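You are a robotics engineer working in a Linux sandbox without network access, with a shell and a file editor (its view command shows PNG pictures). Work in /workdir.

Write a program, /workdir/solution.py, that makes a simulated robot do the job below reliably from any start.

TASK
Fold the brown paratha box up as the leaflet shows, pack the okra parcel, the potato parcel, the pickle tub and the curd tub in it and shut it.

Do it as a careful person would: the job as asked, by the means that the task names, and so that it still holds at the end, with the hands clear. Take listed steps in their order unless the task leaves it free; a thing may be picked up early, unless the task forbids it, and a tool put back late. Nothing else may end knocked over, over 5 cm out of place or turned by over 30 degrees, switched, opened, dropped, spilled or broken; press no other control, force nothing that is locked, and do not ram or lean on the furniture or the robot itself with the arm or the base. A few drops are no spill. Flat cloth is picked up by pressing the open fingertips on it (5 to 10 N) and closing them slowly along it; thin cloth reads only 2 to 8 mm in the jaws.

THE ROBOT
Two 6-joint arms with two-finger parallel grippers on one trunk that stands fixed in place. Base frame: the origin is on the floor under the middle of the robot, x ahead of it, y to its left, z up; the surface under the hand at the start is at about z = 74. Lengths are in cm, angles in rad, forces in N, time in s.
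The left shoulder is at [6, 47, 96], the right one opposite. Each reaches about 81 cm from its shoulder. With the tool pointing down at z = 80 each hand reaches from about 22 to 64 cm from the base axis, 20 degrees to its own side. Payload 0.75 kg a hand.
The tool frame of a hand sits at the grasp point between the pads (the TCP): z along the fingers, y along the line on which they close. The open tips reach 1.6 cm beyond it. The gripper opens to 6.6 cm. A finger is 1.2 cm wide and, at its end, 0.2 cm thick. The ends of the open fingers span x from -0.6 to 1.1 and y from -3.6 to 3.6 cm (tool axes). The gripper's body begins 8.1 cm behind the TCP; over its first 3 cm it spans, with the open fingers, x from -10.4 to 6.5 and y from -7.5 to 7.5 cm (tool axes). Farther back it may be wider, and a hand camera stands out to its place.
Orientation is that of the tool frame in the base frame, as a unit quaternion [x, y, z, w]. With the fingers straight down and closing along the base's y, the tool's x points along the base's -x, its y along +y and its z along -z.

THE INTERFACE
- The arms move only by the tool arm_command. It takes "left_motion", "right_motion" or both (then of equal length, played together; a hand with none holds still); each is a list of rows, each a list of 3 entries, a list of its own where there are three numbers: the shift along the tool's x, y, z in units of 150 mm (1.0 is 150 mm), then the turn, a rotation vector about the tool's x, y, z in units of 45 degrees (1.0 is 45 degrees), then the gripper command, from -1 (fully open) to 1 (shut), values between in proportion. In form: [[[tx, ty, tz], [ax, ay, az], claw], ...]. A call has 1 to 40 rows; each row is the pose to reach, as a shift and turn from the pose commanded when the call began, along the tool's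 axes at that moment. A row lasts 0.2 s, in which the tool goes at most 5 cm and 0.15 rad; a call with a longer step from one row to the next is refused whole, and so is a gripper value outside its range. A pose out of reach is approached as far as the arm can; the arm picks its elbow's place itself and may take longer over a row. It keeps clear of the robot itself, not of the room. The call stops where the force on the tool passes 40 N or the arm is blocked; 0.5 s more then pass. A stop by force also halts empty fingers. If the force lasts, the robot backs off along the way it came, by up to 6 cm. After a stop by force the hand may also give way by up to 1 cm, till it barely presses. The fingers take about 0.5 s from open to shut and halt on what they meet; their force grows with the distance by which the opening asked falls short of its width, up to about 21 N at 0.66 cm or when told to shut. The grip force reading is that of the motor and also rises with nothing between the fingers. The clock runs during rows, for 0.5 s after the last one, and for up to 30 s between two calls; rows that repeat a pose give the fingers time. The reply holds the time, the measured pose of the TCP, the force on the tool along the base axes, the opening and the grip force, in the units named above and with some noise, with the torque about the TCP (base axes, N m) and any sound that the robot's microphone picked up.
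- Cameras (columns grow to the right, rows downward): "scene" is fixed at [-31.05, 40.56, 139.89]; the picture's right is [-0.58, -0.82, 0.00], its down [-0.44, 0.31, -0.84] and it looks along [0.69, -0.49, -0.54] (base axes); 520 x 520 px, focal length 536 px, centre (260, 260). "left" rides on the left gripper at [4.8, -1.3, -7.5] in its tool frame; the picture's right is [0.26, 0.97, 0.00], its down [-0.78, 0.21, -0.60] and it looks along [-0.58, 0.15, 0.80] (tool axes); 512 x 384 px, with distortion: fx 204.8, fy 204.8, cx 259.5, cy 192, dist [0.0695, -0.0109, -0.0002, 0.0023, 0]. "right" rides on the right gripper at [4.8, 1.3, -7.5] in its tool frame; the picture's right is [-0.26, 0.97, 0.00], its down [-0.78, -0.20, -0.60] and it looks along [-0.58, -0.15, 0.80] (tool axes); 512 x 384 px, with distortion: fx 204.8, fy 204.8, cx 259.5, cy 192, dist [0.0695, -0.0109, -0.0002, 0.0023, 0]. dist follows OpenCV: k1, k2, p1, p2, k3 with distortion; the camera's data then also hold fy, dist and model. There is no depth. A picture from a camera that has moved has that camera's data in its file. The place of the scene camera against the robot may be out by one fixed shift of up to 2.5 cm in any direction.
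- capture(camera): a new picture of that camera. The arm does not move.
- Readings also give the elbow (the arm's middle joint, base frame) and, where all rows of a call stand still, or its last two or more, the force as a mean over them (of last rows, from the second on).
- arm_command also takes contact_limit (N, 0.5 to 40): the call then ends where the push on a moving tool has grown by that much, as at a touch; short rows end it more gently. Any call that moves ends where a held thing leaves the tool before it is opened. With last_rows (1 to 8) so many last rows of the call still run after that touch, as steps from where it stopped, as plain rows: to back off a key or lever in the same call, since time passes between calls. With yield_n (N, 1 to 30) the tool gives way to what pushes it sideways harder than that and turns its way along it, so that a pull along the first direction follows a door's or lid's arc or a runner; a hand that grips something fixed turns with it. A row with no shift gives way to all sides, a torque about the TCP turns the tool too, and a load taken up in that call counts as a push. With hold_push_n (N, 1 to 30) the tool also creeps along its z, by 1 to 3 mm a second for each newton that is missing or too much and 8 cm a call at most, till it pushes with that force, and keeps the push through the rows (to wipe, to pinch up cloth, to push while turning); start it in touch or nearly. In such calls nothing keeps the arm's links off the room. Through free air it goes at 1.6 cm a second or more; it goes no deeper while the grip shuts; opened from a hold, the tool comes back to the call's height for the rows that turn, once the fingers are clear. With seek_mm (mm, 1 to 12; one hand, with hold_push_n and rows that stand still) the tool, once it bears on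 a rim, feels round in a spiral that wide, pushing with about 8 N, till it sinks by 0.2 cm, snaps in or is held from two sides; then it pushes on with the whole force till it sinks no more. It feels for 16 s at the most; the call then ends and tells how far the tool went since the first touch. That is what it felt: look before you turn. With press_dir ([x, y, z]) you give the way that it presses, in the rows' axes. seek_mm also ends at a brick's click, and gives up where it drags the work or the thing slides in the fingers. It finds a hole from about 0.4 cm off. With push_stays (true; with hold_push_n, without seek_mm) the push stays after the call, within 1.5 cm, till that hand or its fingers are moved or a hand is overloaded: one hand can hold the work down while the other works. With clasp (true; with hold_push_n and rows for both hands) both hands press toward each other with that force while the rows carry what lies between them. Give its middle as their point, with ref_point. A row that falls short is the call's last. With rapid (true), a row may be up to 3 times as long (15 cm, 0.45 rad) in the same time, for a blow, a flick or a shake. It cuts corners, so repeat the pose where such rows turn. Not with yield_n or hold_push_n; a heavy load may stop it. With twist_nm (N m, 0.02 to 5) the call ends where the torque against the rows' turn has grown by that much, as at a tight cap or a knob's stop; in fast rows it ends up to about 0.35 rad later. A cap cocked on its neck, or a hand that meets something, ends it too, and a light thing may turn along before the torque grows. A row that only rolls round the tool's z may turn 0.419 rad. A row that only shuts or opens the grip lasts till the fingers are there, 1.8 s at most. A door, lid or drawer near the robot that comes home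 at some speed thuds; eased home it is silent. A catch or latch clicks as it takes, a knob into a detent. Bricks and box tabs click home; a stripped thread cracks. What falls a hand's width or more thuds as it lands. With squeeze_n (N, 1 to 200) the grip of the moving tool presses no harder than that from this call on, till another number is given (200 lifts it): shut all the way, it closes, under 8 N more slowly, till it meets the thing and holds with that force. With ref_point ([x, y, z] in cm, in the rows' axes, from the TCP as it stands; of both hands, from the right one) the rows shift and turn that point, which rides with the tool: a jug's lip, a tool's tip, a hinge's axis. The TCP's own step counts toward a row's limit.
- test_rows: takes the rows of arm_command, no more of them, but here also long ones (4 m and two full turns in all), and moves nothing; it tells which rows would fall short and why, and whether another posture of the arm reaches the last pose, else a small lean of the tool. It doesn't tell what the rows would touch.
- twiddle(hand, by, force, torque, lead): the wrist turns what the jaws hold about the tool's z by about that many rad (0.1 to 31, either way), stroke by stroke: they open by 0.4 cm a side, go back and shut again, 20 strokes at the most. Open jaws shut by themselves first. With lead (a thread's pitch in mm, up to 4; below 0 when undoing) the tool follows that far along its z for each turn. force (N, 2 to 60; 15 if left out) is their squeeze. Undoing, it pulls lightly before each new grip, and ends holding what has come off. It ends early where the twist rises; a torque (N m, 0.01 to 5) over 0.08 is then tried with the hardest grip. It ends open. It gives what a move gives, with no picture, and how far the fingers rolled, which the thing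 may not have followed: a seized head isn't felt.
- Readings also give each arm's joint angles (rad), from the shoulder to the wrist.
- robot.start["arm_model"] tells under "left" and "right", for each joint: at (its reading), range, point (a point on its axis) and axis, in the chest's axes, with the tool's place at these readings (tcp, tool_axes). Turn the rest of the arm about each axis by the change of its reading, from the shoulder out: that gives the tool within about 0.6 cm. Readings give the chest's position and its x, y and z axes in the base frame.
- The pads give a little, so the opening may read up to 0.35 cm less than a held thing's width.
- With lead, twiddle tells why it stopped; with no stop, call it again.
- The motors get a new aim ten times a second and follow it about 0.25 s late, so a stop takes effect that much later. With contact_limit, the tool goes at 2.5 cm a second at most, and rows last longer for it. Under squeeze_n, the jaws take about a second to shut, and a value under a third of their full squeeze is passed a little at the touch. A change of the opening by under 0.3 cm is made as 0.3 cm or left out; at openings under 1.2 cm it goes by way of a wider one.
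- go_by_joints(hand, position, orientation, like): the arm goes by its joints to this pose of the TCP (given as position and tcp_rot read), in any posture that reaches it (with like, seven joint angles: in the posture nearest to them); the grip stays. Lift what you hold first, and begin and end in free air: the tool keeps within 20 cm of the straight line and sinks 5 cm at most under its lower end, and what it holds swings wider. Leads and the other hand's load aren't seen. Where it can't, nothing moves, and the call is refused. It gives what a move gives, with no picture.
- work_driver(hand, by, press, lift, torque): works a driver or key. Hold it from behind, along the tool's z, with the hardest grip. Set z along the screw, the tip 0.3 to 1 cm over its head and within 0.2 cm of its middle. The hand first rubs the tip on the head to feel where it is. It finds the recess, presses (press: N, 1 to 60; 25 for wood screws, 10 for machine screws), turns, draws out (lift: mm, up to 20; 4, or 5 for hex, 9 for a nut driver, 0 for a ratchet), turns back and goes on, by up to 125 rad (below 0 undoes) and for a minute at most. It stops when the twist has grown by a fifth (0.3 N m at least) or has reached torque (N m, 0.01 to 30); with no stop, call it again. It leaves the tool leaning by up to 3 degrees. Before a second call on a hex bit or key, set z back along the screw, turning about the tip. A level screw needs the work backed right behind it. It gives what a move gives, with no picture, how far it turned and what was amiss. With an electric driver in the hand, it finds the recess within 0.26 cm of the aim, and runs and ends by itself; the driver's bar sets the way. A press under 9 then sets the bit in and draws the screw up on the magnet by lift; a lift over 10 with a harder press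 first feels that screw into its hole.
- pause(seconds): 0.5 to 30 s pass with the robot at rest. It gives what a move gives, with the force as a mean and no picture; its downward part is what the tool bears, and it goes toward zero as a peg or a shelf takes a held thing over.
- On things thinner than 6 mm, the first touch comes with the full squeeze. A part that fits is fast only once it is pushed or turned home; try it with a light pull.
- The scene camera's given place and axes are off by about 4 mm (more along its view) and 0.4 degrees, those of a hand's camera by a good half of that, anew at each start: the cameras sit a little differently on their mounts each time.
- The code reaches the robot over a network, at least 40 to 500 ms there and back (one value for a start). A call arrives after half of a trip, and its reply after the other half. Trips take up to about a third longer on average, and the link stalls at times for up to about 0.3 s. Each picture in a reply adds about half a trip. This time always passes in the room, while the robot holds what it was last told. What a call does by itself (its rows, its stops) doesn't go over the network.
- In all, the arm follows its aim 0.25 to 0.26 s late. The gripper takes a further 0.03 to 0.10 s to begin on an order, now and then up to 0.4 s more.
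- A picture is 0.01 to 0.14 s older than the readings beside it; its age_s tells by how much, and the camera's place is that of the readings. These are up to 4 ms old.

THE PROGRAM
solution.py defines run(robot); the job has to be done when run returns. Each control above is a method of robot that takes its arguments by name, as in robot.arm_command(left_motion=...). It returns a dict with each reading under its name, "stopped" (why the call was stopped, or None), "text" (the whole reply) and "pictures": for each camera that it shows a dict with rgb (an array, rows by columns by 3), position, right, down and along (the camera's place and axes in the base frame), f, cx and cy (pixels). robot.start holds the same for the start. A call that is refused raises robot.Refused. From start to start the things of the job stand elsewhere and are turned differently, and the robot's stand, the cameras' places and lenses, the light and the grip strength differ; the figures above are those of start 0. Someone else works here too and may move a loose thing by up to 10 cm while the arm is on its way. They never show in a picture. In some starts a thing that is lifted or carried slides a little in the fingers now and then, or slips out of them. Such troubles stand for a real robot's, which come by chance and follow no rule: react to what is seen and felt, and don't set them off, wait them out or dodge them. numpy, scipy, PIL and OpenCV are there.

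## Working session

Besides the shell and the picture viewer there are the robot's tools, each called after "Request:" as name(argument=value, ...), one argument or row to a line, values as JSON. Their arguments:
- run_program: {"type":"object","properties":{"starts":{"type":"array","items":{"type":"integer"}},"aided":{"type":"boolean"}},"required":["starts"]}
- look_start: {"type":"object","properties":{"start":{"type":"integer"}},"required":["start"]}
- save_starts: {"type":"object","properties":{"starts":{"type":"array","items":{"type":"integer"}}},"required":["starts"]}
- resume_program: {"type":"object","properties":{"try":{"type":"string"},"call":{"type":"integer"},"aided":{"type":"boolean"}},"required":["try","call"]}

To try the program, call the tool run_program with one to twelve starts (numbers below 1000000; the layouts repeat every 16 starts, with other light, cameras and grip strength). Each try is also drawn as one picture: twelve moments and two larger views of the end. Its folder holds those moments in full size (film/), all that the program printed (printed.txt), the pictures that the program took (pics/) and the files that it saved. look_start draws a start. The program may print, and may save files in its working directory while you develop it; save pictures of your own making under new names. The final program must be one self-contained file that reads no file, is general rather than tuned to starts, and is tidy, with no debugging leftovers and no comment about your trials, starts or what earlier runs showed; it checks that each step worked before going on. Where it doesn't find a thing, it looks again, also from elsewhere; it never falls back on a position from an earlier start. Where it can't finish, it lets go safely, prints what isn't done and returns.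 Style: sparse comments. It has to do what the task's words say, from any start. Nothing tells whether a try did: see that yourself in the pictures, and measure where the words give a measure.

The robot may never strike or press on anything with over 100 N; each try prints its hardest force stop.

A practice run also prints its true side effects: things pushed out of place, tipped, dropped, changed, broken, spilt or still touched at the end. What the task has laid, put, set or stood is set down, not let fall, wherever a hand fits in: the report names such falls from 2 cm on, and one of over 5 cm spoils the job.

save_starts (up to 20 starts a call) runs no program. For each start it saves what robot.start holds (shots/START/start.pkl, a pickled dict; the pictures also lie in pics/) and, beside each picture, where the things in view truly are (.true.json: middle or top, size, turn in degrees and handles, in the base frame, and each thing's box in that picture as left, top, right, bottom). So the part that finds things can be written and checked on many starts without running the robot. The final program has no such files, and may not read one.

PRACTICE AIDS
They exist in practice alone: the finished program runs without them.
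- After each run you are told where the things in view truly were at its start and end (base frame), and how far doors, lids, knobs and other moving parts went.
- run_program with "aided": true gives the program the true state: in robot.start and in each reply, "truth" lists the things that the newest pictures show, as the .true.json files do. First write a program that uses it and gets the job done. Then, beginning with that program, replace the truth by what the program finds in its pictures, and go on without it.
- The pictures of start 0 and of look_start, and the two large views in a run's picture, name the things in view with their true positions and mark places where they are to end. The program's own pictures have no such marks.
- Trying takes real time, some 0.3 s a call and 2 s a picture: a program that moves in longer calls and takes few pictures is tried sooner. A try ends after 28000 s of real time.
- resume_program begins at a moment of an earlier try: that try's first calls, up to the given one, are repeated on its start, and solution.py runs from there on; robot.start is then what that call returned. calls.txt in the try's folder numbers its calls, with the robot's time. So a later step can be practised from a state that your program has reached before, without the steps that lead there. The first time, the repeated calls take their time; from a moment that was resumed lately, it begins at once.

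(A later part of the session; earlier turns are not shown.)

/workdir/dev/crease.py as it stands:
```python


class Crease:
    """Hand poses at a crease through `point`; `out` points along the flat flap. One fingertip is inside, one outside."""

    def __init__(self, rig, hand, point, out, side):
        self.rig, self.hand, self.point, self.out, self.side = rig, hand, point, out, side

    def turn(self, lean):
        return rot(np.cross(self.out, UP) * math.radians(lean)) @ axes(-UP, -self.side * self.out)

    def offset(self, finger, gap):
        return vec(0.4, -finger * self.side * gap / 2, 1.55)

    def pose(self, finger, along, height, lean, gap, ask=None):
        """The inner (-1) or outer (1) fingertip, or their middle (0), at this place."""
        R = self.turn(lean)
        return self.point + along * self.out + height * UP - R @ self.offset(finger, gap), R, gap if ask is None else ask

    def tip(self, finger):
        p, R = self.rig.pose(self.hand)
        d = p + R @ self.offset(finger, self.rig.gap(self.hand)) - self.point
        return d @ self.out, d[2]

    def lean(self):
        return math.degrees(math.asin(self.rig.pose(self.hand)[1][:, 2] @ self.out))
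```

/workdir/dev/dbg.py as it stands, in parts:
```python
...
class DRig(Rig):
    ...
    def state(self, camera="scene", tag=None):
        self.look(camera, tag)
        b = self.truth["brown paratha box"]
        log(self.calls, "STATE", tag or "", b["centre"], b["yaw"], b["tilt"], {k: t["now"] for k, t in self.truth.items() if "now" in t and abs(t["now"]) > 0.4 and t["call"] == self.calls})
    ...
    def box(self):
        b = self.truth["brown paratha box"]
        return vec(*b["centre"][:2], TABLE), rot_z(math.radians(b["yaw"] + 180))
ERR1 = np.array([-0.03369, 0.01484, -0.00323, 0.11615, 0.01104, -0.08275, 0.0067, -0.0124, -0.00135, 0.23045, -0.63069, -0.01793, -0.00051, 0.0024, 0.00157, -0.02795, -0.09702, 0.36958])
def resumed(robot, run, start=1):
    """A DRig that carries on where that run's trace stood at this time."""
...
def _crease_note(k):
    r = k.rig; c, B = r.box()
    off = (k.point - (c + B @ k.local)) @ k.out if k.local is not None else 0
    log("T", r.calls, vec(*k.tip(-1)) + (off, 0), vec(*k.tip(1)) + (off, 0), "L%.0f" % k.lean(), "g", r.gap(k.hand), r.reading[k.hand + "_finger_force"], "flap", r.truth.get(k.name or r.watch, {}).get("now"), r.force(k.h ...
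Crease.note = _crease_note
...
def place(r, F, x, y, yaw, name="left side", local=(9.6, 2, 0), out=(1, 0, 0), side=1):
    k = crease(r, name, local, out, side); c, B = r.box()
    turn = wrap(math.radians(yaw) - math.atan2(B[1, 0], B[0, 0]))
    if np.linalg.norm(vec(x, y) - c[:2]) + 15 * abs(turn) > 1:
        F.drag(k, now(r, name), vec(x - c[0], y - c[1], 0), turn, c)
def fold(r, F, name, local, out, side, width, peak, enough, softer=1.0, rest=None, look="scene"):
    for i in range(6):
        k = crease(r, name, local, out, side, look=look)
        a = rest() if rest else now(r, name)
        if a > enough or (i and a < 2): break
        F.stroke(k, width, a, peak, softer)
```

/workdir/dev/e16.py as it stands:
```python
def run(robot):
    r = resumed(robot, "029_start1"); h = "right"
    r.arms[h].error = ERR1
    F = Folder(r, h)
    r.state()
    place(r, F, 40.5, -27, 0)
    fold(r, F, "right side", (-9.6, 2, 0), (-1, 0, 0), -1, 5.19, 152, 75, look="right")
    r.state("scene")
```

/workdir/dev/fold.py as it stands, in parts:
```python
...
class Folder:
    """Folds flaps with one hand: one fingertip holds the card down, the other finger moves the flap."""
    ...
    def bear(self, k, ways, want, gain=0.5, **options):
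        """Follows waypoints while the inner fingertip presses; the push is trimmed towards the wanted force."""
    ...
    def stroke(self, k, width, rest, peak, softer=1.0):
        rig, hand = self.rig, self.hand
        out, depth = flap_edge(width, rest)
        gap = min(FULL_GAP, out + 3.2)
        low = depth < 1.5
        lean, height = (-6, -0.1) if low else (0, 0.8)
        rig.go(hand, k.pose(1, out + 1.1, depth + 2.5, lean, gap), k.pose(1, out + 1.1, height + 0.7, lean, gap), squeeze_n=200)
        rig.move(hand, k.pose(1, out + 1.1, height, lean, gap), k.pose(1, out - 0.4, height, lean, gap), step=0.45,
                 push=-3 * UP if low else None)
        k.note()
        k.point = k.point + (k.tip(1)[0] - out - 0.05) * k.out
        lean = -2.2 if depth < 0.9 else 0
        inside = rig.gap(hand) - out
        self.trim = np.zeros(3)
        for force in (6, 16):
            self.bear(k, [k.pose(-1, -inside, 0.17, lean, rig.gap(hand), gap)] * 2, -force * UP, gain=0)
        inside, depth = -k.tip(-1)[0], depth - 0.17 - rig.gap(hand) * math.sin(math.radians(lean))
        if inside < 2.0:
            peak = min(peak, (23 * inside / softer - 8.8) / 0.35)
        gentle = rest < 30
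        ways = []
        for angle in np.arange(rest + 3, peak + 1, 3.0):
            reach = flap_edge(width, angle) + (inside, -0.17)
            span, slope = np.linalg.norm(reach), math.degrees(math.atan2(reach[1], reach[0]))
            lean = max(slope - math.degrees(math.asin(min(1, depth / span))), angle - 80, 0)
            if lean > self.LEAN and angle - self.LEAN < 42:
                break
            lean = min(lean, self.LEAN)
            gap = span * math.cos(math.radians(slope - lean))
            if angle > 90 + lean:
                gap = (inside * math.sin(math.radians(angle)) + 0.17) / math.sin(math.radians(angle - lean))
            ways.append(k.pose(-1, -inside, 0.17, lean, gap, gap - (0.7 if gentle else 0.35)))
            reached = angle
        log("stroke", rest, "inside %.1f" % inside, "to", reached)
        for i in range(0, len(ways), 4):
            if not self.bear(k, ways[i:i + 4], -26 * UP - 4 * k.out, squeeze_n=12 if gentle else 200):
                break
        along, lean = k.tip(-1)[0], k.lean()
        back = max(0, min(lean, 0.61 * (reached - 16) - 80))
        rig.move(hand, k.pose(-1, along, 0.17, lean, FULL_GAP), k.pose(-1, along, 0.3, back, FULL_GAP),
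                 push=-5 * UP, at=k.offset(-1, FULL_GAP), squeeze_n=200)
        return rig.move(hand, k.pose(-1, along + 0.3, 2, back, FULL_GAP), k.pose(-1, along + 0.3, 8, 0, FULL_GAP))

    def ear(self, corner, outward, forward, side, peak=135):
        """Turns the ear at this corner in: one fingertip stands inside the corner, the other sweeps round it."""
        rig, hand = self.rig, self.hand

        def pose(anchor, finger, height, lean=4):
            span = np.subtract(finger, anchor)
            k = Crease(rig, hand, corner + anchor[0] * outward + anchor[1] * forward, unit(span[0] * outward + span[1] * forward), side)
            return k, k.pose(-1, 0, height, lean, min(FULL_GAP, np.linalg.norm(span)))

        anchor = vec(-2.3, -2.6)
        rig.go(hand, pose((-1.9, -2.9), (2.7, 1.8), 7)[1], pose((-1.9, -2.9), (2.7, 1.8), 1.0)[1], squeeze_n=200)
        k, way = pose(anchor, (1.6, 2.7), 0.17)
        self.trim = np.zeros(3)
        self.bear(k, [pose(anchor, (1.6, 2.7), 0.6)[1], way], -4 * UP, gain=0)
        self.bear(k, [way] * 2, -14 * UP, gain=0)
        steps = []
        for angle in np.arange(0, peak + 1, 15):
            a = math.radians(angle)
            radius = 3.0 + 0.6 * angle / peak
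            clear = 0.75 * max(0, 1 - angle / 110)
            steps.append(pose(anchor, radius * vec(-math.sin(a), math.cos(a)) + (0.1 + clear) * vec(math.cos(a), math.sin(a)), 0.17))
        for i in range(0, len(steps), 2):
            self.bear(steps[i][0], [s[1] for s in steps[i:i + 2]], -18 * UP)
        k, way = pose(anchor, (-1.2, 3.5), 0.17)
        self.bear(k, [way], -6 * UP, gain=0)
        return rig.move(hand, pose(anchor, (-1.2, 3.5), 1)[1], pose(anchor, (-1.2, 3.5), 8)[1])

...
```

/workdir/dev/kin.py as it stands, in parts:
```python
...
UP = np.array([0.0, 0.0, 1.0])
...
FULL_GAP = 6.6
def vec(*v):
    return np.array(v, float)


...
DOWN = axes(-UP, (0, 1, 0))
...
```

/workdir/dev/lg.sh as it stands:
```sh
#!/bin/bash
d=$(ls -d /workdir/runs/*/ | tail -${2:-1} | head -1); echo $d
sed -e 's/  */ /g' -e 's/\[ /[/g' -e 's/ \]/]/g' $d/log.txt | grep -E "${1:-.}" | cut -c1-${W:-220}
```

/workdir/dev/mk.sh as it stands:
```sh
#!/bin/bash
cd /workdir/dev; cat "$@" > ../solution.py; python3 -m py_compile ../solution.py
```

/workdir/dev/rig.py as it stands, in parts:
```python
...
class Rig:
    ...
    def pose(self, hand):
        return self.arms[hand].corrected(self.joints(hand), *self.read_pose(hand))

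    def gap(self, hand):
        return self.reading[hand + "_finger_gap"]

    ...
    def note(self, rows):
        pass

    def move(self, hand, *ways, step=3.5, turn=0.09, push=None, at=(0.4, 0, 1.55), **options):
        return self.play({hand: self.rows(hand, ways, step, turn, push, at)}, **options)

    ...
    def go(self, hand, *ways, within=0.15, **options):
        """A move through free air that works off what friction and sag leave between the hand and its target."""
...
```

Request:
resume_program(
  try="029_start1",
  call=57,
  aided=true,
)

```text
start 1: the program ran to its end; ended at 121 s after 28 calls; force stops 0; side effects: none; picture: runs/031_start1/film.png
truly, at the start (base frame, cm): brown paratha box middle [32.5, -30.1, 74.1], turned -174.0 degrees; okra parcel middle [46.1, 9.1, 75.6], turned 133.0 degrees; brown paratha box inside top [32.5, -30.2, 74.2], turned -174.0 degrees; potato parcel middle [41.4, 14.1, 75.6], turned 135.0 degrees; pickle tub middle [37.4, 0.5, 75.8], turned 134.0 degrees; curd tub middle [32.4, 5.7, 75.8], turned 134.0 degrees; brown paratha box left side middle [44.7, -28.9, 74.1], turned to 0.0 degrees (shut 90.0, open 0.0); brown paratha box front wall middle [31.2, -17.6, 74.1], turned to -0.0 degrees (shut 90.0, open 0.0); brown paratha box left front ear middle [43.3, -16.3, 74.1], turned to -0.0 degrees (shut 90.0, open 0.0); brown paratha box wall top middle [30.9, -14.8, 74.1], turned to -0.0 degrees (shut 90.0, open 0.0); brown paratha box inner wall middle [30.6, -12.0, 74.1], turned to -0.0 degrees (shut 90.0, open 0.0); brown paratha box back wall middle [33.8, -42.6, 74.1], turned to -0.0 degrees (shut 90.0, open 0.0); brown paratha box right side middle [20.4, -31.4, 74.1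], turned to 0.0 degrees (shut 90.0, open 0.0); brown paratha box left back ear middle [45.9, -41.3, 74.1], turned to 0.0 degrees (shut 90.0, open 0.0); order tray middle [40.3, 8.3, 74.6], turned 134.0 degrees; leaflet middle [65.2, -33.4, 87.3], turned -88.0 degrees
truly, at the end (base frame, cm): brown paratha box middle [40.5, -26.8, 74.1], turned 179.0 degrees; okra parcel middle [46.1, 9.1, 75.6], turned 133.0 degrees; brown paratha box inside top [40.5, -26.9, 74.2], turned 179.0 degrees; potato parcel middle [41.4, 14.1, 75.6], turned 135.0 degrees; pickle tub middle [37.4, 0.5, 75.8], turned 134.0 degrees; curd tub middle [32.4, 5.7, 75.8], turned 134.0 degrees; brown paratha box right side middle [28.3, -26.6, 74.1], turned to 0.2 degrees (shut 90.0, open 0.0); brown paratha box right front ear middle [28.5, -14.0, 74.1], turned to 0.3 degrees (shut 90.0, open 0.0); brown paratha box right back ear middle [28.2, -39.1, 74.1], turned to 0.3 degrees (shut 90.0, open 0.0); brown paratha box front wall middle [40.7, -14.2, 74.1], turned to 0.1 degrees (shut 90.0, open 0.0); brown paratha box wall top middle [40.7, -11.4, 74.1], turned to -0.0 degrees (shut 90.0, open 0.0); brown paratha box back wall middle [40.3, -39.4, 74.1], turned to 0.0 degrees (shut 90.0, open 0.0); brown paratha box inner wall middle [40.8, -8.6, 74.1], turned to -0.0 degrees (shut 90.0, open 0.0); brown paratha box left side middle [50.5, -26.9, 76.7], turned to 82.0 degrees (shut 90.0, open 0.0); brown paratha box left front ear middle [51.4, -14.4, 76.5], turned to -15.2 degrees (shut 90.0, open 0.0); brown paratha box right lid wing middle [28.8, -51.8, 74.1], turned to 0.1 degrees (shut 90.0, open 0.0)
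truly, parts that move: brown paratha box left side turns from 90 (shut) to 0 (open) degrees: 0 at the start, 0 to 147 on the way, 82 at the end; brown paratha box front wall turns from 90 (shut) to 0 (open) degrees: -0 at the start, -0 to 0.4 on the way, 0.1 at the end; brown paratha box left front ear turns from 90 (shut) to 0 (open) degrees: -0 at the start, -19 to -0 on the way, -15.2 at the end; brown paratha box wall top turns from 90 (shut) to 0 (open) degrees: -0 at the start, -0 to -0 on the way, -0 at the end; brown paratha box inner wall turns from 90 (shut) to 0 (open) degrees: -0 at the start, -0 to -0 on the way, -0 at the end; brown paratha box back wall turns from 90 (shut) to 0 (open) degrees: -0 at the start, -0.7 to 0.1 on the way, 0 at the end; brown paratha box right side turns from 90 (shut) to 0 (open) degrees: 0 at the start, 0 to 0.2 on the way, 0.2 at the end; brown paratha box left back ear turns from 90 (shut) to 0 (open) degrees: 0 at the start, -18.9 to 0.1 on the way, -15.2 at the end
```

```bash
cd /workdir/dev; W=150 ./lg.sh '^T|stroke|STATE|stopped|reach'
```

```text
/workdir/runs/031_start1/
57 STATE [30.7, -31.1, 74.1] -172.0 0 {'left side': 82.1, 'left front ear': -15.2, 'left back ear': -15.2}
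58 STATE [30.7, -31.1, 74.1] -172.0 0 {'left side': 82.1, 'left front ear': -15.2, 'left back ear': -15.2}
70 STATE [40.5, -26.7, 74.1] 179.0 0 {'left side': 82.2, 'left front ear': -15.2, 'left back ear': -15.2}
T 73 [-0.38 0.47] [6.18 -0.01] L-4 g 6.59 4.3 flap 0.1 [-15.8 -7.4 21.] off 0.0 179.0 
T 74 [-0.26 0.17] [6.16 0.] L-2 g 6.43 0.1 flap 0.1 [-4.8 -3.9 13.6] off 0.9 179.0 
T 75 [-0.27 0.16] [6.16 0.] L-1 g 6.43 0.0 flap 0.1 [-3.9 -1.1 19.6] off 0.9 179.0 
stroke 0.1 inside 1.2 to 54.099999999999994
T 76 [-0.27 0.18] [5.18 0.93] L8 g 5.5 0.0 flap 0.1 [0. 1.8 21.3] off 0.9 179.0 
T 77 [-0.29 0.2] [4.86 1.86] L18 g 5.41 0.0 flap 0.1 [-1.1 1. 23.3] off 0.9 179.0 
T 78 [-0.32 0.2] [4.41 2.67] L28 g 5.34 0.0 flap 0.1 [-3.5 -0.8 24.8] off 0.9 179.0 
T 79 [-0.34 0.25] [3.79 3.48] L38 g 5.25 0.1 flap 0.1 [-4.5 -0.8 25.3] off 0.9 179.0 
T 80 [-0.34 0.24] [3.45 3.83] L43 g 5.22 0.0 flap 0.1 [-5.3 -0.7 26.8] off 0.9 179.0 
83 STATE [40.5, -26.8, 74.1] 179.0 0 {'left side': 82.0, 'left front ear': -15.2, 'left back ear': -15.2}
84 STATE [40.5, -26.8, 74.1] 179.0 0 {'left side': 82.0, 'left front ear': -15.2}
```

```bash
cd /workdir/dev; python3 - <<'EOF'
s=open('fold.py').read()
a=s.index("        low = depth < 1.5"); b=s.index("        if inside < 2.0:")
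s=s[:a]+'''        lean = -2.2 if depth < 0.9 else 0
        if depth < 1.5:
            rig.go(hand, k.pose(1, out + 0.3, depth + 2.5, lean, gap), k.pose(1, out + 0.3, 0.45, lean, gap), within=0.08, squeeze_n=200)
            inside = gap - out - 0.3
        else:
            rig.go(hand, k.pose(1, out + 0.9, depth + 2.5, lean, gap), k.pose(1, out + 0.9, 0.8, lean, gap), squeeze_n=200)
            rig.go(hand, k.pose(1, out - 0.2, 0.7, lean, gap), step=0.45)
            k.point = k.point + (k.tip(1)[0] - out - 0.05) * k.out
            inside = rig.gap(hand) - out
        k.note()
        self.trim = np.zeros(3)
        for force in (6, 16):
            self.bear(k, [k.pose(-1, -inside, 0.17, lean, rig.gap(hand), gap)] * 2, -force * UP, gain=0)
        if depth < 1.5:
            self.bear(k, [k.pose(-1, -inside, 0.17, lean, inside + out, inside + out - 0.8)] * 3, -16 * UP, gain=0, squeeze_n=12)
            k.point = k.point + (k.tip(1)[0] - out + 0.05) * k.out
        inside, depth = -k.tip(-1)[0], depth - 0.17 - rig.gap(hand) * math.sin(math.radians(lean))
'''+s[b:]
s=s.replace("squeeze_n=12 if gentle else 200","squeeze_n=15 if rest < 3 else 12 if gentle else 200")
s=s.replace("gap - (0.7 if gentle else 0.35)","gap - (0.8 if gentle else 0.35)")
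open('fold.py','w').write(s)
EOF
./mk.sh kin.py rig.py crease.py fold.py dbg.py e16.py
```

```text
(no output)
```

Request:
resume_program(
  try="029_start1",
  call=57,
  aided=true,
)

```text
start 1: the program ran to its end; ended at 113 s after 24 calls; force stops 0; side effects: none; picture: runs/032_start1/film.png
truly, at the start (base frame, cm): brown paratha box middle [32.5, -30.1, 74.1], turned -174.0 degrees; okra parcel middle [46.1, 9.1, 75.6], turned 133.0 degrees; brown paratha box inside top [32.5, -30.2, 74.2], turned -174.0 degrees; potato parcel middle [41.4, 14.1, 75.6], turned 135.0 degrees; pickle tub middle [37.4, 0.5, 75.8], turned 134.0 degrees; curd tub middle [32.4, 5.7, 75.8], turned 134.0 degrees; brown paratha box left side middle [44.7, -28.9, 74.1], turned to 0.0 degrees (shut 90.0, open 0.0); brown paratha box front wall middle [31.2, -17.6, 74.1], turned to -0.0 degrees (shut 90.0, open 0.0); brown paratha box left front ear middle [43.3, -16.3, 74.1], turned to -0.0 degrees (shut 90.0, open 0.0); brown paratha box wall top middle [30.9, -14.8, 74.1], turned to -0.0 degrees (shut 90.0, open 0.0); brown paratha box inner wall middle [30.6, -12.0, 74.1], turned to -0.0 degrees (shut 90.0, open 0.0); brown paratha box back wall middle [33.8, -42.6, 74.1], turned to -0.0 degrees (shut 90.0, open 0.0); brown paratha box right side middle [20.4, -31.4, 74.1], turned to 0.0 degrees (shut 90.0, open 0.0); brown paratha box left back ear middle [45.9, -41.3, 74.1], turned to 0.0 degrees (shut 90.0, open 0.0); order tray middle [40.3, 8.3, 74.6], turned 134.0 degrees; leaflet middle [65.2, -33.4, 87.3], turned -88.0 degrees
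truly, at the end (base frame, cm): brown paratha box middle [40.6, -27.1, 74.1], turned -180.0 degrees; okra parcel middle [46.1, 9.1, 75.6], turned 133.0 degrees; brown paratha box inside top [40.6, -27.2, 74.2], turned -180.0 degrees; potato parcel middle [41.4, 14.1, 75.6], turned 135.0 degrees; pickle tub middle [37.4, 0.5, 75.8], turned 134.0 degrees; curd tub middle [32.4, 5.7, 75.8], turned 134.0 degrees; brown paratha box right side middle [28.4, -27.1, 74.1], turned to 0.3 degrees (shut 90.0, open 0.0); brown paratha box right front ear middle [28.4, -14.5, 74.1], turned to 0.3 degrees (shut 90.0, open 0.0); brown paratha box right back ear middle [28.4, -39.6, 74.1], turned to 0.2 degrees (shut 90.0, open 0.0); brown paratha box front wall middle [40.5, -14.5, 74.1], turned to 0.1 degrees (shut 90.0, open 0.0); brown paratha box wall top middle [40.5, -11.7, 74.1], turned to 0.0 degrees (shut 90.0, open 0.0); brown paratha box back wall middle [40.6, -39.6, 74.1], turned to 0.1 degrees (shut 90.0, open 0.0); brown paratha box inner wall middle [40.5, -8.9, 74.1], turned to 0.0 degrees (shut 90.0, open 0.0); brown paratha box left side middle [50.5, -27.0, 76.7], turned to 82.0 degrees (shut 90.0, open 0.0); brown paratha box left front ear middle [51.2, -14.5, 76.5], turned to -15.2 degrees (shut 90.0, open 0.0); brown paratha box right lid wing middle [29.3, -52.3, 74.1], turned to 0.2 degrees (shut 90.0, open 0.0)
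truly, parts that move: brown paratha box left side turns from 90 (shut) to 0 (open) degrees: 0 at the start, 0 to 90.9 on the way, 82 at the end; brown paratha box front wall turns from 90 (shut) to 0 (open) degrees: -0 at the start, -0 to 0.2 on the way, 0.1 at the end; brown paratha box left front ear turns from 90 (shut) to 0 (open) degrees: -0 at the start, -15.2 to -0 on the way, -15.2 at the end; brown paratha box wall top turns from 90 (shut) to 0 (open) degrees: -0 at the start, -0 to -0 on the way, 0 at the end; brown paratha box inner wall turns from 90 (shut) to 0 (open) degrees: -0 at the start, -0 to -0 on the way, 0 at the end; brown paratha box back wall turns from 90 (shut) to 0 (open) degrees: -0 at the start, -0.5 to 0.2 on the way, 0.1 at the end; brown paratha box right side turns from 90 (shut) to 0 (open) degrees: 0 at the start, 0 to 11.5 on the way, 0.3 at the end; brown paratha box left back ear turns from 90 (shut) to 0 (open) degrees: 0 at the start, -15.2 to 0 on the way, -15.2 at the end
```

```bash
cd /workdir/dev; W=150 ./lg.sh '^T|stroke|STATE|stopped|reach'
```

```text
/workdir/runs/032_start1/
57 STATE [30.7, -31.1, 74.1] -172.0 0 {'left side': 82.1, 'left front ear': -15.2, 'left back ear': -15.2}
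58 STATE [30.7, -31.1, 74.1] -172.0 0 {'left side': 82.1, 'left front ear': -15.2, 'left back ear': -15.2}
68 STATE [40.6, -27.1, 74.1] -180.0 0 {'left side': 82.2, 'left front ear': -15.2, 'left back ear': -15.2}
T 72 [-1.08 0.63] [5.48 0.37] L-2 g 6.56 0.0 flap 0.3 [0.7 1.3 -2.8] off 0.0 -180.0 
T 73 [-1.15 0.29] [5.4 -0.01] L-3 g 6.56 0.1 flap 0.3 [-0.8 -0.8 12.6] off 0.0 -180.0 
T 74 [-1.13 0.27] [5.39 -0.01] L-2 g 6.53 0.1 flap 0.3 [2.4 -0.3 26.6] off 0.0 -180.0 
T 75 [-0.32 0.17] [5.38 -0.01] L-2 g 5.7 7.3 flap 0.3 [-9. -4.4 31.] off 0.0 -180.0 
stroke 0.3 inside 0.6 to 12.3
T 76 [-0.37 0.19] [4.95 1.01] L9 g 5.38 15.8 flap 11.5 [-5.3 -2. 23.] off 0.1 -180.0 
79 STATE [40.6, -27.1, 74.1] -180.0 0 {'left side': 82.0, 'left front ear': -15.2, 'left back ear': -15.2}
80 STATE [40.6, -27.1, 74.1] -180.0 0 {'left side': 82.0, 'left front ear': -15.2}
```

```bash
cd /workdir/dev; python3 - <<'EOF'
s=open('fold.py').read()
a=s.index("        if depth < 1.5:\n            self.bear"); b=s.index("        if inside < 2.0:")
s=s[:a]+'''        if lean < 0:
            floor = k.tip(1)[1]
            while lean < 1.5 and k.tip(1)[1] < floor + 0.04:
                floor, lean = min(floor, k.tip(1)[1]), lean + 0.35
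                self.bear(k, [k.pose(-1, -inside, 0.17, lean, rig.gap(hand), gap)], -16 * UP, gain=0)
        if depth < 1.5:
            self.bear(k, [k.pose(-1, -inside, 0.17, lean, inside + out, inside + out - 0.6)] * 3, -18 * UP, gain=0, squeeze_n=11)
            k.point = k.point + (k.tip(1)[0] - out + 0.05) * k.out
        inside, depth = -k.tip(-1)[0], depth - k.tip(1)[1]
'''+s[b:]
s=s.replace("for force in (6, 16):","for force in (4, 12):")
open('fold.py','w').write(s)
EOF
./mk.sh kin.py rig.py crease.py fold.py dbg.py e16.py
```

```text
(no output)
```

Request:
resume_program(
  try="029_start1",
  call=57,
  aided=true,
)

```text
start 1: the program ran to its end; ended at 120 s after 30 calls; force stops 1, the hardest at 48 N; side effects: none; picture: runs/033_start1/film.png
truly, at the start (base frame, cm): brown paratha box middle [32.5, -30.1, 74.1], turned -174.0 degrees; okra parcel middle [46.1, 9.1, 75.6], turned 133.0 degrees; brown paratha box inside top [32.5, -30.2, 74.2], turned -174.0 degrees; potato parcel middle [41.4, 14.1, 75.6], turned 135.0 degrees; pickle tub middle [37.4, 0.5, 75.8], turned 134.0 degrees; curd tub middle [32.4, 5.7, 75.8], turned 134.0 degrees; brown paratha box left side middle [44.7, -28.9, 74.1], turned to 0.0 degrees (shut 90.0, open 0.0); brown paratha box front wall middle [31.2, -17.6, 74.1], turned to -0.0 degrees (shut 90.0, open 0.0); brown paratha box left front ear middle [43.3, -16.3, 74.1], turned to -0.0 degrees (shut 90.0, open 0.0); brown paratha box wall top middle [30.9, -14.8, 74.1], turned to -0.0 degrees (shut 90.0, open 0.0); brown paratha box inner wall middle [30.6, -12.0, 74.1], turned to -0.0 degrees (shut 90.0, open 0.0); brown paratha box back wall middle [33.8, -42.6, 74.1], turned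 to -0.0 degrees (shut 90.0, open 0.0); brown paratha box right side middle [20.4, -31.4, 74.1], turned to 0.0 degrees (shut 90.0, open 0.0); brown paratha box left back ear middle [45.9, -41.3, 74.1], turned to 0.0 degrees (shut 90.0, open 0.0); order tray middle [40.3, 8.3, 74.6], turned 134.0 degrees; leaflet middle [65.2, -33.4, 87.3], turned -88.0 degrees
truly, at the end (base frame, cm): brown paratha box middle [40.6, -26.7, 74.1], turned 180.0 degrees; okra parcel middle [46.1, 9.1, 75.6], turned 133.0 degrees; brown paratha box inside top [40.6, -26.9, 74.2], turned 180.0 degrees; potato parcel middle [41.4, 14.1, 75.6], turned 135.0 degrees; pickle tub middle [37.4, 0.5, 75.8], turned 134.0 degrees; curd tub middle [32.4, 5.7, 75.8], turned 134.0 degrees; brown paratha box right side middle [28.4, -26.7, 74.2], turned to 1.2 degrees (shut 90.0, open 0.0); brown paratha box right front ear middle [28.5, -14.0, 74.2], turned to 0.3 degrees (shut 90.0, open 0.0); brown paratha box right back ear middle [28.3, -39.2, 74.2], turned to 0.5 degrees (shut 90.0, open 0.0); brown paratha box front wall middle [40.7, -14.2, 74.1], turned to 0.1 degrees (shut 90.0, open 0.0); brown paratha box wall top middle [40.7, -11.3, 74.1], turned to -0.0 degrees (shut 90.0, open 0.0); brown paratha box back wall middle [40.5, -39.3, 74.1], turned to 0.0 degrees (shut 90.0, open 0.0); brown paratha box inner wall middle [40.7, -8.5, 74.1], turned to -0.0 degrees (shut 90.0, open 0.0); brown paratha box left side middle [50.5, -26.8, 76.7], turned to 81.9 degrees (shut 90.0, open 0.0); brown paratha box left front ear middle [51.4, -14.3, 76.5], turned to -15.2 degrees (shut 90.0, open 0.0); brown paratha box right lid wing middle [29.1, -51.8, 74.1], turned to 0.1 degrees (shut 90.0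, open 0.0)
truly, parts that move: brown paratha box left side turns from 90 (shut) to 0 (open) degrees: 0 at the start, 0 to 90.8 on the way, 81.9 at the end; brown paratha box front wall turns from 90 (shut) to 0 (open) degrees: -0 at the start, -0 to 0.2 on the way, 0.1 at the end; brown paratha box left front ear turns from 90 (shut) to 0 (open) degrees: -0 at the start, -15.2 to -0 on the way, -15.2 at the end; brown paratha box wall top turns from 90 (shut) to 0 (open) degrees: -0 at the start, -0 to -0 on the way, -0 at the end; brown paratha box inner wall turns from 90 (shut) to 0 (open) degrees: -0 at the start, -0 to -0 on the way, -0 at the end; brown paratha box back wall turns from 90 (shut) to 0 (open) degrees: -0 at the start, -0.6 to 0.1 on the way, 0 at the end; brown paratha box right side turns from 90 (shut) to 0 (open) degrees: 0 at the start, 0 to 1.2 on the way, 1.2 at the end; brown paratha box left back ear turns from 90 (shut) to 0 (open) degrees: 0 at the start, -15.2 to 0 on the way, -15.2 at the end
```

```bash
cd /workdir/dev; W=150 ./lg.sh '^T|stroke|STATE|stopped|reach'
```

```text
/workdir/runs/033_start1/
57 STATE [30.7, -31.1, 74.1] -172.0 0 {'left side': 82.1, 'left front ear': -15.2, 'left back ear': -15.2}
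58 STATE [30.7, -31.1, 74.1] -172.0 0 {'left side': 82.1, 'left front ear': -15.2, 'left back ear': -15.2}
70 STATE [40.7, -26.8, 74.1] 180.0 0 {'left side': 82.2, 'left front ear': -15.2, 'left back ear': -15.2}
T 74 [-0.9 0.62] [5.56 0.39] L-2 g 6.46 0.1 flap 0.2 [1.5 2.3 -3.7] off 0.0 180.0 
T 75 [-0.89 0.22] [5.61 -0.] L-2 g 6.5 0.8 flap 0.2 [-2.3 -1.9 11.2] off 0.0 180.0 
T 76 [-0.89 0.22] [5.61 0.] L-2 g 6.5 0.7 flap 0.2 [-1.4 0.3 21.3] off 0.0 180.0 
T 77 [-0.85 0.18] [5.61 0.01] L-2 g 6.46 0.0 flap 0.2 [-2.5 -1.5 19.] off 0.0 180.0 
T 78 [-0.84 0.18] [5.62 0.08] L-1 g 6.46 0.0 flap 0.2 [-3.3 -2.8 18.9] off 0.0 180.0 
T 79 [-0.8 0.15] [5.15 0.06] L-1 g 5.95 9.5 flap 0.1 [-0.5 -0.7 19.6] off 0.0 180.0 
stroke 0.2 inside 0.8 to 27.2
T 80 [-0.83 0.17] [4.22 0.99] L9 g 5.12 0.0 flap 1.2 [-0.6 -0.9 21.5] off -0.1 180.0 
T 81 [-0.85 0.19] [3.87 1.89] L20 g 5.02 0.0 flap 1.2 [-2.1 0.1 23.3] off -0.1 180.0 
T 82 [-0.88 0.2] [3.73 2.12] L23 g 4.99 0.1 flap 1.2 [-2.6 0. 24.7] off -0.1 180.0 
83 t117.2 r 6 at [29.68 -24.39 76.93] err [1.11 0.01 1.08] [0.8 23.9 -1.] F [1.7 1. -0.5] gap 5.66 0.1 stopped in row 2 (right hand): the force on the
85 STATE [40.6, -26.7, 74.1] 180.0 0 {'left side': 81.9, 'left front ear': -15.2, 'left back ear': -15.2, 'right side': 1.2}
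86 STATE [40.6, -26.7, 74.1] 180.0 0 {'left side': 81.9, 'left front ear': -15.2, 'right side': 1.2, 'right back ear': 0.5}
```

```bash
cd /workdir/dev; python3 - <<'EOF'
s=open('fold.py').read()
s=s.replace("k.tip(1)[1] < floor + 0.04:","k.tip(1)[1] < floor + 0.012:").replace("lean + 0.35","lean + 0.25")
s=s.replace("gain=0, squeeze_n=11)","gain=0, squeeze_n=9)")
s=s.replace("squeeze_n=15 if rest < 3 else 12 if gentle","squeeze_n=10 if rest < 3 else 12 if gentle")
s=s.replace("        gentle = rest < 30\n","        gentle = rest < 30\n        if rest < 3:\n            peak = 25\n")
a=s.index("        back = max(0"); b=s.index("    def ear(")
s=s[:a]+'''        back = max(0, min(lean, 0.61 * (reached - 16) - 80))
        rig.move(hand, k.pose(-1, along, 0.17, lean, FULL_GAP), k.pose(-1, along, 0.8, lean, FULL_GAP), squeeze_n=200)
        return rig.move(hand, k.pose(-1, along, 1.0, back, FULL_GAP), k.pose(-1, along + 0.3, 8, 0, FULL_GAP))

'''+s[b:]
open('fold.py','w').write(s)
s=open('dbg.py').read()
s=s.replace('''"off %.1f" % off,''','''"M%.0f" % (100 * np.cross(k.out, UP) @ r.reading[k.hand + "_torque"]), "off %.1f" % off,''')
s=s.replace("(i and a < 2)","(i > 1 and a < 2)")
open('dbg.py','w').write(s)
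EOF
./mk.sh kin.py rig.py crease.py fold.py dbg.py e16.py
```

```text
(no output)
```

Request:
resume_program(
  try="029_start1",
  call=57,
  aided=true,
)

```text
start 1: the program ran to its end; ended at 199 s after 89 calls; force stops 2, the hardest at 47 N; side effects: none; picture: runs/034_start1/film.png
truly, at the start (base frame, cm): brown paratha box middle [32.5, -30.1, 74.1], turned -174.0 degrees; okra parcel middle [46.1, 9.1, 75.6], turned 133.0 degrees; brown paratha box inside top [32.5, -30.2, 74.2], turned -174.0 degrees; potato parcel middle [41.4, 14.1, 75.6], turned 135.0 degrees; pickle tub middle [37.4, 0.5, 75.8], turned 134.0 degrees; curd tub middle [32.4, 5.7, 75.8], turned 134.0 degrees; brown paratha box left side middle [44.7, -28.9, 74.1], turned to 0.0 degrees (shut 90.0, open 0.0); brown paratha box front wall middle [31.2, -17.6, 74.1], turned to -0.0 degrees (shut 90.0, open 0.0); brown paratha box left front ear middle [43.3, -16.3, 74.1], turned to -0.0 degrees (shut 90.0, open 0.0); brown paratha box wall top middle [30.9, -14.8, 74.1], turned to -0.0 degrees (shut 90.0, open 0.0); brown paratha box inner wall middle [30.6, -12.0, 74.1], turned to -0.0 degrees (shut 90.0, open 0.0); brown paratha box back wall middle [33.8, -42.6, 74.1], turned to -0.0 degrees (shut 90.0, open 0.0); brown paratha box right side middle [20.4, -31.4, 74.1], turned to 0.0 degrees (shut 90.0, open 0.0); brown paratha box left back ear middle [45.9, -41.3, 74.1], turned to 0.0 degrees (shut 90.0, open 0.0); order tray middle [40.3, 8.3, 74.6], turned 134.0 degrees; leaflet middle [65.2, -33.4, 87.3], turned -88.0 degrees
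truly, at the end (base frame, cm): brown paratha box middle [41.7, -27.0, 74.1], turned 180.0 degrees; okra parcel middle [46.1, 9.1, 75.6], turned 133.0 degrees; brown paratha box inside top [41.7, -27.1, 74.2], turned 180.0 degrees; potato parcel middle [41.4, 14.1, 75.6], turned 135.0 degrees; pickle tub middle [37.4, 0.5, 75.8], turned 134.0 degrees; curd tub middle [32.4, 5.7, 75.8], turned 134.0 degrees; brown paratha box right side middle [31.7, -27.0, 76.7], turned to 82.2 degrees (shut 90.0, open 0.0); brown paratha box right front ear middle [31.5, -14.4, 76.6], turned to -4.7 degrees (shut 90.0, open 0.0); brown paratha box right back ear middle [31.5, -39.5, 76.6], turned to -4.7 degrees (shut 90.0, open 0.0); brown paratha box front wall middle [41.7, -14.4, 74.1], turned to 0.3 degrees (shut 90.0, open 0.0); brown paratha box wall top middle [41.7, -11.6, 74.1], turned to -0.1 degrees (shut 90.0, open 0.0); brown paratha box back wall middle [41.7, -39.6, 74.1], turned to 0.0 degrees (shut 90.0, open 0.0); brown paratha box inner wall middle [41.7, -8.8, 74.1], turned to -0.1 degrees (shut 90.0, open 0.0); brown paratha box left side middle [51.7, -27.0, 76.7], turned to 80.8 degrees (shut 90.0, open 0.0); brown paratha box left front ear middle [52.4, -14.5, 76.5], turned to -15.0 degrees (shut 90.0, open 0.0); brown paratha box right lid wing middle [30.3, -52.2, 74.1], turned to 1.2 degrees (shut 90.0, open 0.0)
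truly, parts that move: brown paratha box left side turns from 90 (shut) to 0 (open) degrees: 0 at the start, 0 to 90.7 on the way, 80.8 at the end; brown paratha box front wall turns from 90 (shut) to 0 (open) degrees: -0 at the start, -0 to 0.7 on the way, 0.3 at the end; brown paratha box left front ear turns from 90 (shut) to 0 (open) degrees: -0 at the start, -15.2 to -0 on the way, -15 at the end; brown paratha box wall top turns from 90 (shut) to 0 (open) degrees: -0 at the start, -0.1 to -0 on the way, -0.1 at the end; brown paratha box inner wall turns from 90 (shut) to 0 (open) degrees: -0 at the start, -0.1 to -0 on the way, -0.1 at the end; brown paratha box back wall turns from 90 (shut) to 0 (open) degrees: -0 at the start, -0.7 to 2.3 on the way, 0 at the end; brown paratha box right side turns from 90 (shut) to 0 (open) degrees: 0 at the start, 0 to 147.6 on the way, 82.2 at the end; brown paratha box left back ear turns from 90 (shut) to 0 (open) degrees: 0 at the start, -15.2 to 0 on the way, -15 at the end
```

```bash
cd /workdir/dev; W=150 ./lg.sh '^T|stroke|STATE|stopped|reach'
```

```text
/workdir/runs/034_start1/
57 STATE [30.7, -31.1, 74.1] -172.0 0 {'left side': 82.1, 'left front ear': -15.2, 'left back ear': -15.2}
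58 STATE [30.7, -31.1, 74.1] -172.0 0 {'left side': 82.1, 'left front ear': -15.2, 'left back ear': -15.2}
68 STATE [40.7, -27.0, 74.1] -180.0 0 {'left side': 82.2, 'left front ear': -15.2, 'left back ear': -15.2}
T 70 [-1.09 0.65] [5.47 0.42] L-2 g 6.56 0.1 flap 0.2 [-2.4 -2.9 2.1] M1 off 0.0 -180.0 
T 71 [-1.22 0.26] [5.37 0.01] L-2 g 6.59 1.0 flap 0.2 [-3.9 -4.5 14.5] M63 off 0.0 -180.0 
T 72 [-1.2 0.22] [5.39 -0.] L-2 g 6.59 0.4 flap 0.2 [-3.8 -3.8 21.] M71 off 0.0 -180.0 
T 73 [-1.17 0.18] [5.38 0.] L-2 g 6.56 0.1 flap 0.2 [-3.4 -3. 22.4] M-6 off 0.0 -180.0 
T 74 [-1.16 0.17] [5.4 0.04] L-1 g 6.56 0.1 flap 0.2 [-2.6 -2.1 21.9] M-80 off 0.0 -180.0 
T 75 [-1.14 0.16] [5.16 0.06] L-1 g 6.3 8.9 flap 0.4 [-2.5 -2.3 22.5] M-81 off 0.0 -180.0 
stroke 0.2 inside 1.2 to 24.2
T 76 [-1.15 0.19] [5.01 1.2] L9 g 6.24 9.6 flap 13.0 [-5.6 -0.9 27.3] M-93 off 0.0 -180.0 
T 77 [-1.23 0.19] [3.94 1.97] L19 g 5.47 0.0 flap 2.3 [-1.4 0.3 23.4] M-62 off -0.1 -180.0 
80 STATE [40.6, -27.0, 74.1] -180.0 0 {'left side': 82.1, 'left front ear': -15.2, 'left back ear': -15.2, 'right side': 2.5}
T 83 [-1.1 0.68] [5.35 0.42] L-2 g 6.46 0.0 flap 2.5 [2.8 2.9 -2.4] M10 off 0.0 -180.0 
T 84 [-1.09 0.26] [5.37 0.] L-2 g 6.46 0.0 flap 2.5 [-1.2 -0.6 8.1] M26 off 0.0 -180.0 
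T 85 [-1.06 0.25] [5.37 -0.] L-2 g 6.43 0.0 flap 2.5 [-0.8 -0.5 16.6] M47 off 0.0 -180.0 
T 86 [-1.04 0.21] [5.39 -0.01] L-2 g 6.43 0.1 flap 2.5 [0.4 1. 19.] M52 off 0.0 -180.0 
T 87 [-1.05 0.17] [5.44 0.02] L-1 g 6.5 0.2 flap 2.5 [-0.9 -0.4 15.7] M-63 off 0.0 -180.0 
T 88 [-1. 0.15] [5.14 -0.] L-1 g 6.14 6.7 flap 2.6 [-1.5 -2.1 19.5] M-63 off 0.0 -180.0 
stroke 2.5 inside 1.0 to 23.5
T 89 [-1.03 0.17] [4.98 1.1] L9 g 6.08 8.2 flap 14.8 [-2.8 -1. 22.9] M-79 off -0.0 -180.0 
T 90 [-1.03 0.2] [4.75 1.88] L16 g 6.02 7.5 flap 23.8 [-4.8 -0.6 24.1] M-75 off -0.0 -180.0 
93 STATE [40.6, -27.0, 74.1] -180.0 0 {'left side': 82.0, 'left front ear': -15.2, 'left back ear': -15.2, 'right side': 5.8}
T 97 [-1.14 0.71] [5.36 0.46] L-2 g 6.5 0.0 flap 5.8 [-0.1 0. -3.1] M2 off 0.0 -180.0 
T 98 [-1.38 0.31] [5.14 0.] L-3 g 6.53 0.3 flap 5.6 [-1.8 -1.4 6.7] M26 off 0.0 -180.0 
T 99 [-1.35 0.3] [5.14 -0.] L-3 g 6.5 0.0 flap 5.6 [-0.8 -2. 15.9] M53 off 0.0 -180.0 
T 100 [-1.31 0.25] [5.15 0.01] L-2 g 6.46 0.0 flap 5.6 [0.9 2.3 15.7] M44 off 0.0 -180.0 
T 101 [-1.29 0.22] [5.17 0.] L-2 g 6.46 0.1 flap 5.6 [2.2 2.4 13.6] M36 off 0.0 -180.0 
T 102 [-1.27 0.19] [5.26 0.02] L-1 g 6.53 0.9 flap 5.6 [0.4 0.3 13.8] M-58 off 0.0 -180.0 
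T 103 [-1.23 0.18] [5.11 0.01] L-2 g 6.34 8.7 flap 5.5 [0. 2.3 16.3] M-45 off 0.0 -180.0 
stroke 5.8 inside 1.2 to 53.8
T 104 [-1.25 0.18] [4.95 1.08] L8 g 6.27 9.7 flap 17.6 [-3.7 0.3 23.2] M-76 off -0.0 -180.0 
T 105 [-1.24 0.19] [4.6 2.09] L18 g 6.14 10.0 flap 29.9 [-3.6 -0.3 22.8] M-71 off -0.0 -180.0 
T 106 [-1.29 0.22] [4.03 3.05] L28 g 6.02 9.8 flap 42.3 [-4.5 1.2 26.6] M-55 off -0.0 -180.0 
T 107 [-1.16 0.25] [3.31 3.78] L38 g 5.7 8.4 flap 54.1 [-5.6 0. 28.] M-29 off -0.0 -180.0 
110 STATE [40.6, -27.1, 74.1] -180.0 0 {'left side': 82.0, 'left front ear': -15.2, 'left back ear': -15.2, 'right side': 23.1}
T 113 [-1.8 0.75] [4.66 0.81] L1 g 6.46 0.4 flap 23.0 [-3.4 -1.7 0.6] M-8 off -0.2 -180.0 
T 114 [-1.84 0.17] [4.62 0.17] L0 g 6.46 0.0 flap 22.2 [-1.9 -2.2 7.3] M-5 off -0.0 180.0 
T 115 [-1.84 0.15] [4.62 0.15] L-0 g 6.46 0.1 flap 22.2 [-2.5 -0.2 17.] M-41 off -0.0 180.0 
stroke 23.1 inside 1.8 to 86.1
T 116 [-1.82 0.18] [4.34 1.15] L9 g 6.24 9.6 flap 34.7 [-2.3 1.8 26.5] M-64 off -0.0 180.0 
T 117 [-1.87 0.18] [3.86 2.02] L18 g 6.02 9.4 flap 47.3 [-3. 0. 25.4] M-56 off -0.0 180.0 
T 118 [-1.81 0.23] [3.25 2.75] L27 g 5.66 8.3 flap 59.4 [-3.8 -0.8 25.8] M-33 off -0.0 180.0 
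T 119 [-1.5 0.31] [2.67 3.29] L36 g 5.12 9.1 flap 70.1 [-7. -0.4 26.9] M-8 off -0.0 180.0 
T 120 [-1.29 0.29] [2.08 3.66] L45 g 4.77 9.9 flap 79.5 [-6.1 -2.3 27.1] M8 off -0.0 180.0 
T 121 [-1. 0.3] [2.08 3.73] L48 g 4.61 8.3 flap 80.3 [-7.1 -1.6 27.8] M6 off -0.0 180.0 
122 t166.9 r 2 at [31.45 -24.62 77.65] err [0.2 0.08 -0.64] [-0.1 1.1 0.1] F [-2.6 -2.1 1.5] gap 5.41 0.9 stopped in row 2 (right hand): the force on 
124 STATE [41.1, -27.1, 74.1] 180.0 0 {'left side': 81.5, 'left front ear': -15.2, 'left back ear': -15.2, 'front wall': 0.6, 'right side': 39.7, 'rig
T 129 [-2.51 0.76] [3.99 0.74] L-0 g 6.5 0.1 flap 39.0 [0.4 0.3 1.7] M2 off -0.1 179.0 
T 130 [-2.49 0.18] [3.97 0.16] L-0 g 6.46 0.1 flap 39.0 [-3.1 -3.3 12.1] M-26 off -0.1 179.0 
T 131 [-2.5 0.17] [3.96 0.16] L-0 g 6.46 0.0 flap 39.0 [-6.1 -3.5 21.5] M-83 off -0.1 179.0 
stroke 39.7 inside 2.4 to 150.7
T 132 [-2.53 0.17] [3.02 0.89] L7 g 5.6 0.0 flap 56.4 [-3.6 -0.8 26.8] M-82 off -0.2 179.0 
T 133 [-2.55 0.17] [2.62 1.53] L15 g 5.34 0.0 flap 66.4 [-4.8 -1. 28.2] M-71 off -0.2 179.0 
T 134 [-2.55 0.18] [2.04 2.07] L22 g 4.96 0.1 flap 77.8 [-3.5 -2.1 26.3] M-57 off -0.2 179.0 
T 135 [-2.56 0.18] [1.38 2.39] L29 g 4.51 0.1 flap 89.1 [-5.2 -1.1 26.9] M-42 off -0.2 179.0 
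T 136 [-2.58 0.23] [0.65 2.59] L36 g 4.0 0.2 flap 100.1 [-3.8 -0.4 26.] M-33 off -0.2 179.0 
T 137 [-2.53 0.23] [-0.31 2.27] L42 g 3.01 0.1 flap 115.3 [-3.7 -0.2 24.4] M-21 off -0.2 179.0 
T 138 [-2.4 0.2] [-0.88 1.98] L49 g 2.34 0.0 flap 127.0 [-6.3 -2.4 25.1] M3 off -0.2 179.0 
T 139 [-2.44 0.18] [-1.53 1.25] L50 g 1.41 0.1 flap 141.3 [-5.3 -0.1 26.3] M12 off -0.3 179.0 
T 140 [-2.46 0.19] [-1.67 1.12] L50 g 1.22 5.5 flap 146.6 [-7.4 -1. 28.2] M11 off -0.3 179.0 
T 141 [-2.46 0.2] [-1.71 1.1] L50 g 1.18 3.6 flap 147.6 [-5.3 -1.2 27.8] M12 off -0.3 179.0 
142 t194.9 r 2 at [34.08 -24.63 76.66] err [1.02 0.07 -1.66] [-0.3 1.7 -1.2] F [-3. -0.8 1.] gap 2.34 0.2 stopped in row 2 (right hand): the force on 
144 STATE [41.7, -27.0, 74.1] 180.0 0 {'left side': 80.8, 'left front ear': -15.0, 'left back ear': -15.0, 'right side': 82.2, 'right front ear': -4.7
145 STATE [41.7, -27.0, 74.1] 180.0 0 {'left side': 80.8, 'left front ear': -15.0, 'right side': 82.2, 'right front ear': -4.7, 'right lid wing': 1.2,
```

```bash
cd /workdir/dev; python3 - <<'EOF'
s=open('fold.py').read()
s=s.replace("rig.move(hand, k.pose(-1, along, 0.17, lean, FULL_GAP), k.pose(-1, along, 0.8, lean, FULL_GAP), squeeze_n=200)",
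"rig.move(hand, k.pose(-1, along, 0.3, lean, rig.gap(hand)), k.pose(-1, along, 0.5, lean, FULL_GAP), step=0.35, squeeze_n=200)")
open('fold.py','w').write(s)
EOF
cat >> dbg.py <<'EOF'
def ear(r, F, sx, sy, side, **o):
    r.watch = "%s %s ear" % ("left" if sx > 0 else "right", "front" if sy > 0 else "back")
    c, B = r.box()
    F.ear(c + B @ vec(9.6 * sx, 9.7 * sy, 0), B[:, 0] * sx, B[:, 1] * sy, side, **o)
    r.state("right")
EOF
cat > e17.py <<'EOF'
def run(robot):
    r = resumed(robot, "034_start1"); h = "right"
    r.arms[h].error = ERR1
    F = Folder(r, h)
    r.state()
    ear(r, F, -1, 1, -1)
    ear(r, F, -1, -1, 1)
    place(r, F, 37, -27, 0)
    r.state()
    ear(r, F, 1, 1, -1)
    ear(r, F, 1, -1, 1)
    r.move(h, ((35, -50, 95), DOWN))
    r.state("scene")
EOF
./mk.sh kin.py rig.py crease.py fold.py dbg.py e17.py; tail -2 ../runs/034_start1/calls.txt
```

```text
145 198.2 s capture
146 198.4 s capture
```

Request:
resume_program(
  try="034_start1",
  call=145,
  aided=true,
)

```text
start 1: the program ran to its end; ended at 320 s after 62 calls; force stops 2, the hardest at 47 N; side effects: none; picture: runs/035_start1/film.png
truly, at the start (base frame, cm): brown paratha box middle [32.5, -30.1, 74.1], turned -174.0 degrees; okra parcel middle [46.1, 9.1, 75.6], turned 133.0 degrees; brown paratha box inside top [32.5, -30.2, 74.2], turned -174.0 degrees; potato parcel middle [41.4, 14.1, 75.6], turned 135.0 degrees; pickle tub middle [37.4, 0.5, 75.8], turned 134.0 degrees; curd tub middle [32.4, 5.7, 75.8], turned 134.0 degrees; brown paratha box left side middle [44.7, -28.9, 74.1], turned to 0.0 degrees (shut 90.0, open 0.0); brown paratha box front wall middle [31.2, -17.6, 74.1], turned to -0.0 degrees (shut 90.0, open 0.0);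 brown paratha box left front ear middle [43.3, -16.3, 74.1], turned to -0.0 degrees (shut 90.0, open 0.0); brown paratha box wall top middle [30.9, -14.8, 74.1], turned to -0.0 degrees (shut 90.0, open 0.0); brown paratha box inner wall middle [30.6, -12.0, 74.1], turned to -0.0 degrees (shut 90.0, open 0.0); brown paratha box back wall middle [33.8, -42.6, 74.1], turned to -0.0 degrees (shut 90.0, open 0.0); brown paratha box right side middle [20.4, -31.4, 74.1], turned to 0.0 degrees (shut 90.0, open 0.0); brown paratha box left back ear middle [45.9, -41.3, 74.1], turned to 0.0 degrees (shut 90.0, open 0.0); order tray middle [40.3, 8.3, 74.6], turned 134.0 degrees; leaflet middle [65.2, -33.4, 87.3], turned -88.0 degrees
truly, at the end (base frame, cm): brown paratha box middle [39.0, -26.7, 74.1], turned 179.0 degrees; okra parcel middle [46.1, 9.2, 75.6], turned 133.0 degrees; brown paratha box inside top [39.0, -26.8, 74.2], turned 179.0 degrees; potato parcel middle [41.5, 14.2, 75.6], turned 135.0 degrees; pickle tub middle [37.4, 0.6, 75.8], turned 134.0 degrees; curd tub middle [32.4, 5.8, 75.8], turned 134.0 degrees; brown paratha box lid middle [38.5, -51.5, 74.1], turned to -0.0 degrees (shut 90.0, open 0.0); brown paratha box right back ear middle [30.6, -36.8, 77.6], turned to 78.9 degrees (shut 90.0, open 0.0); brown paratha box right lid wing middle [27.1, -51.6, 74.1], turned to 1.2 degrees (shut 90.0, open 0.0); brown paratha box back wall middle [38.7, -39.3, 74.1], turned to 0.0 degrees (shut 90.0, open 0.0); brown paratha box left back ear middle [46.9, -37.3, 77.5], turned to 76.4 degrees (shut 90.0, open 0.0); brown paratha box lid flap middle [38.2, -63.3, 74.1], turned to 0.6 degrees (shut 90.0, open 0.0); brown paratha box left lid wing middle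 [49.8, -52.1, 74.1], turned to 0.4 degrees (shut 90.0, open 0.0); brown paratha box right side middle [28.3, -26.5, 76.5], turned to 66.2 degrees (shut 90.0, open 0.0); brown paratha box left side middle [49.6, -26.9, 76.5], turned to 66.0 degrees (shut 90.0, open 0.0); leaflet middle [65.2, -33.4, 87.3], turned -88.0 degrees
truly, parts that move: brown paratha box left side turns from 90 (shut) to 0 (open) degrees: 0 at the start, 0 to 90.9 on the way, 66 at the end; brown paratha box front wall turns from 90 (shut) to 0 (open) degrees: -0 at the start, -0 to 0.7 on the way, -0 at the end; brown paratha box left front ear turns from 90 (shut) to 0 (open) degrees: -0 at the start, -15.2 to 129.6 on the way, 68.3 at the end; brown paratha box wall top turns from 90 (shut) to 0 (open) degrees: -0 at the start, -0.1 to 0.6 on the way, 0.2 at the end; brown paratha box inner wall turns from 90 (shut) to 0 (open) degrees: -0 at the start, -0.1 to 0.2 on the way, 0 at the end; brown paratha box back wall turns from 90 (shut) to 0 (open) degrees: -0 at the start, -0.7 to 2.3 on the way, 0 at the end; brown paratha box right side turns from 90 (shut) to 0 (open) degrees: 0 at the start, 0 to 92.9 on the way, 66.2 at the end; brown paratha box left back ear turns from 90 (shut) to 0 (open) degrees: 0 at the start, -15.2 to 141.5 on the way, 76.4 at the end
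```

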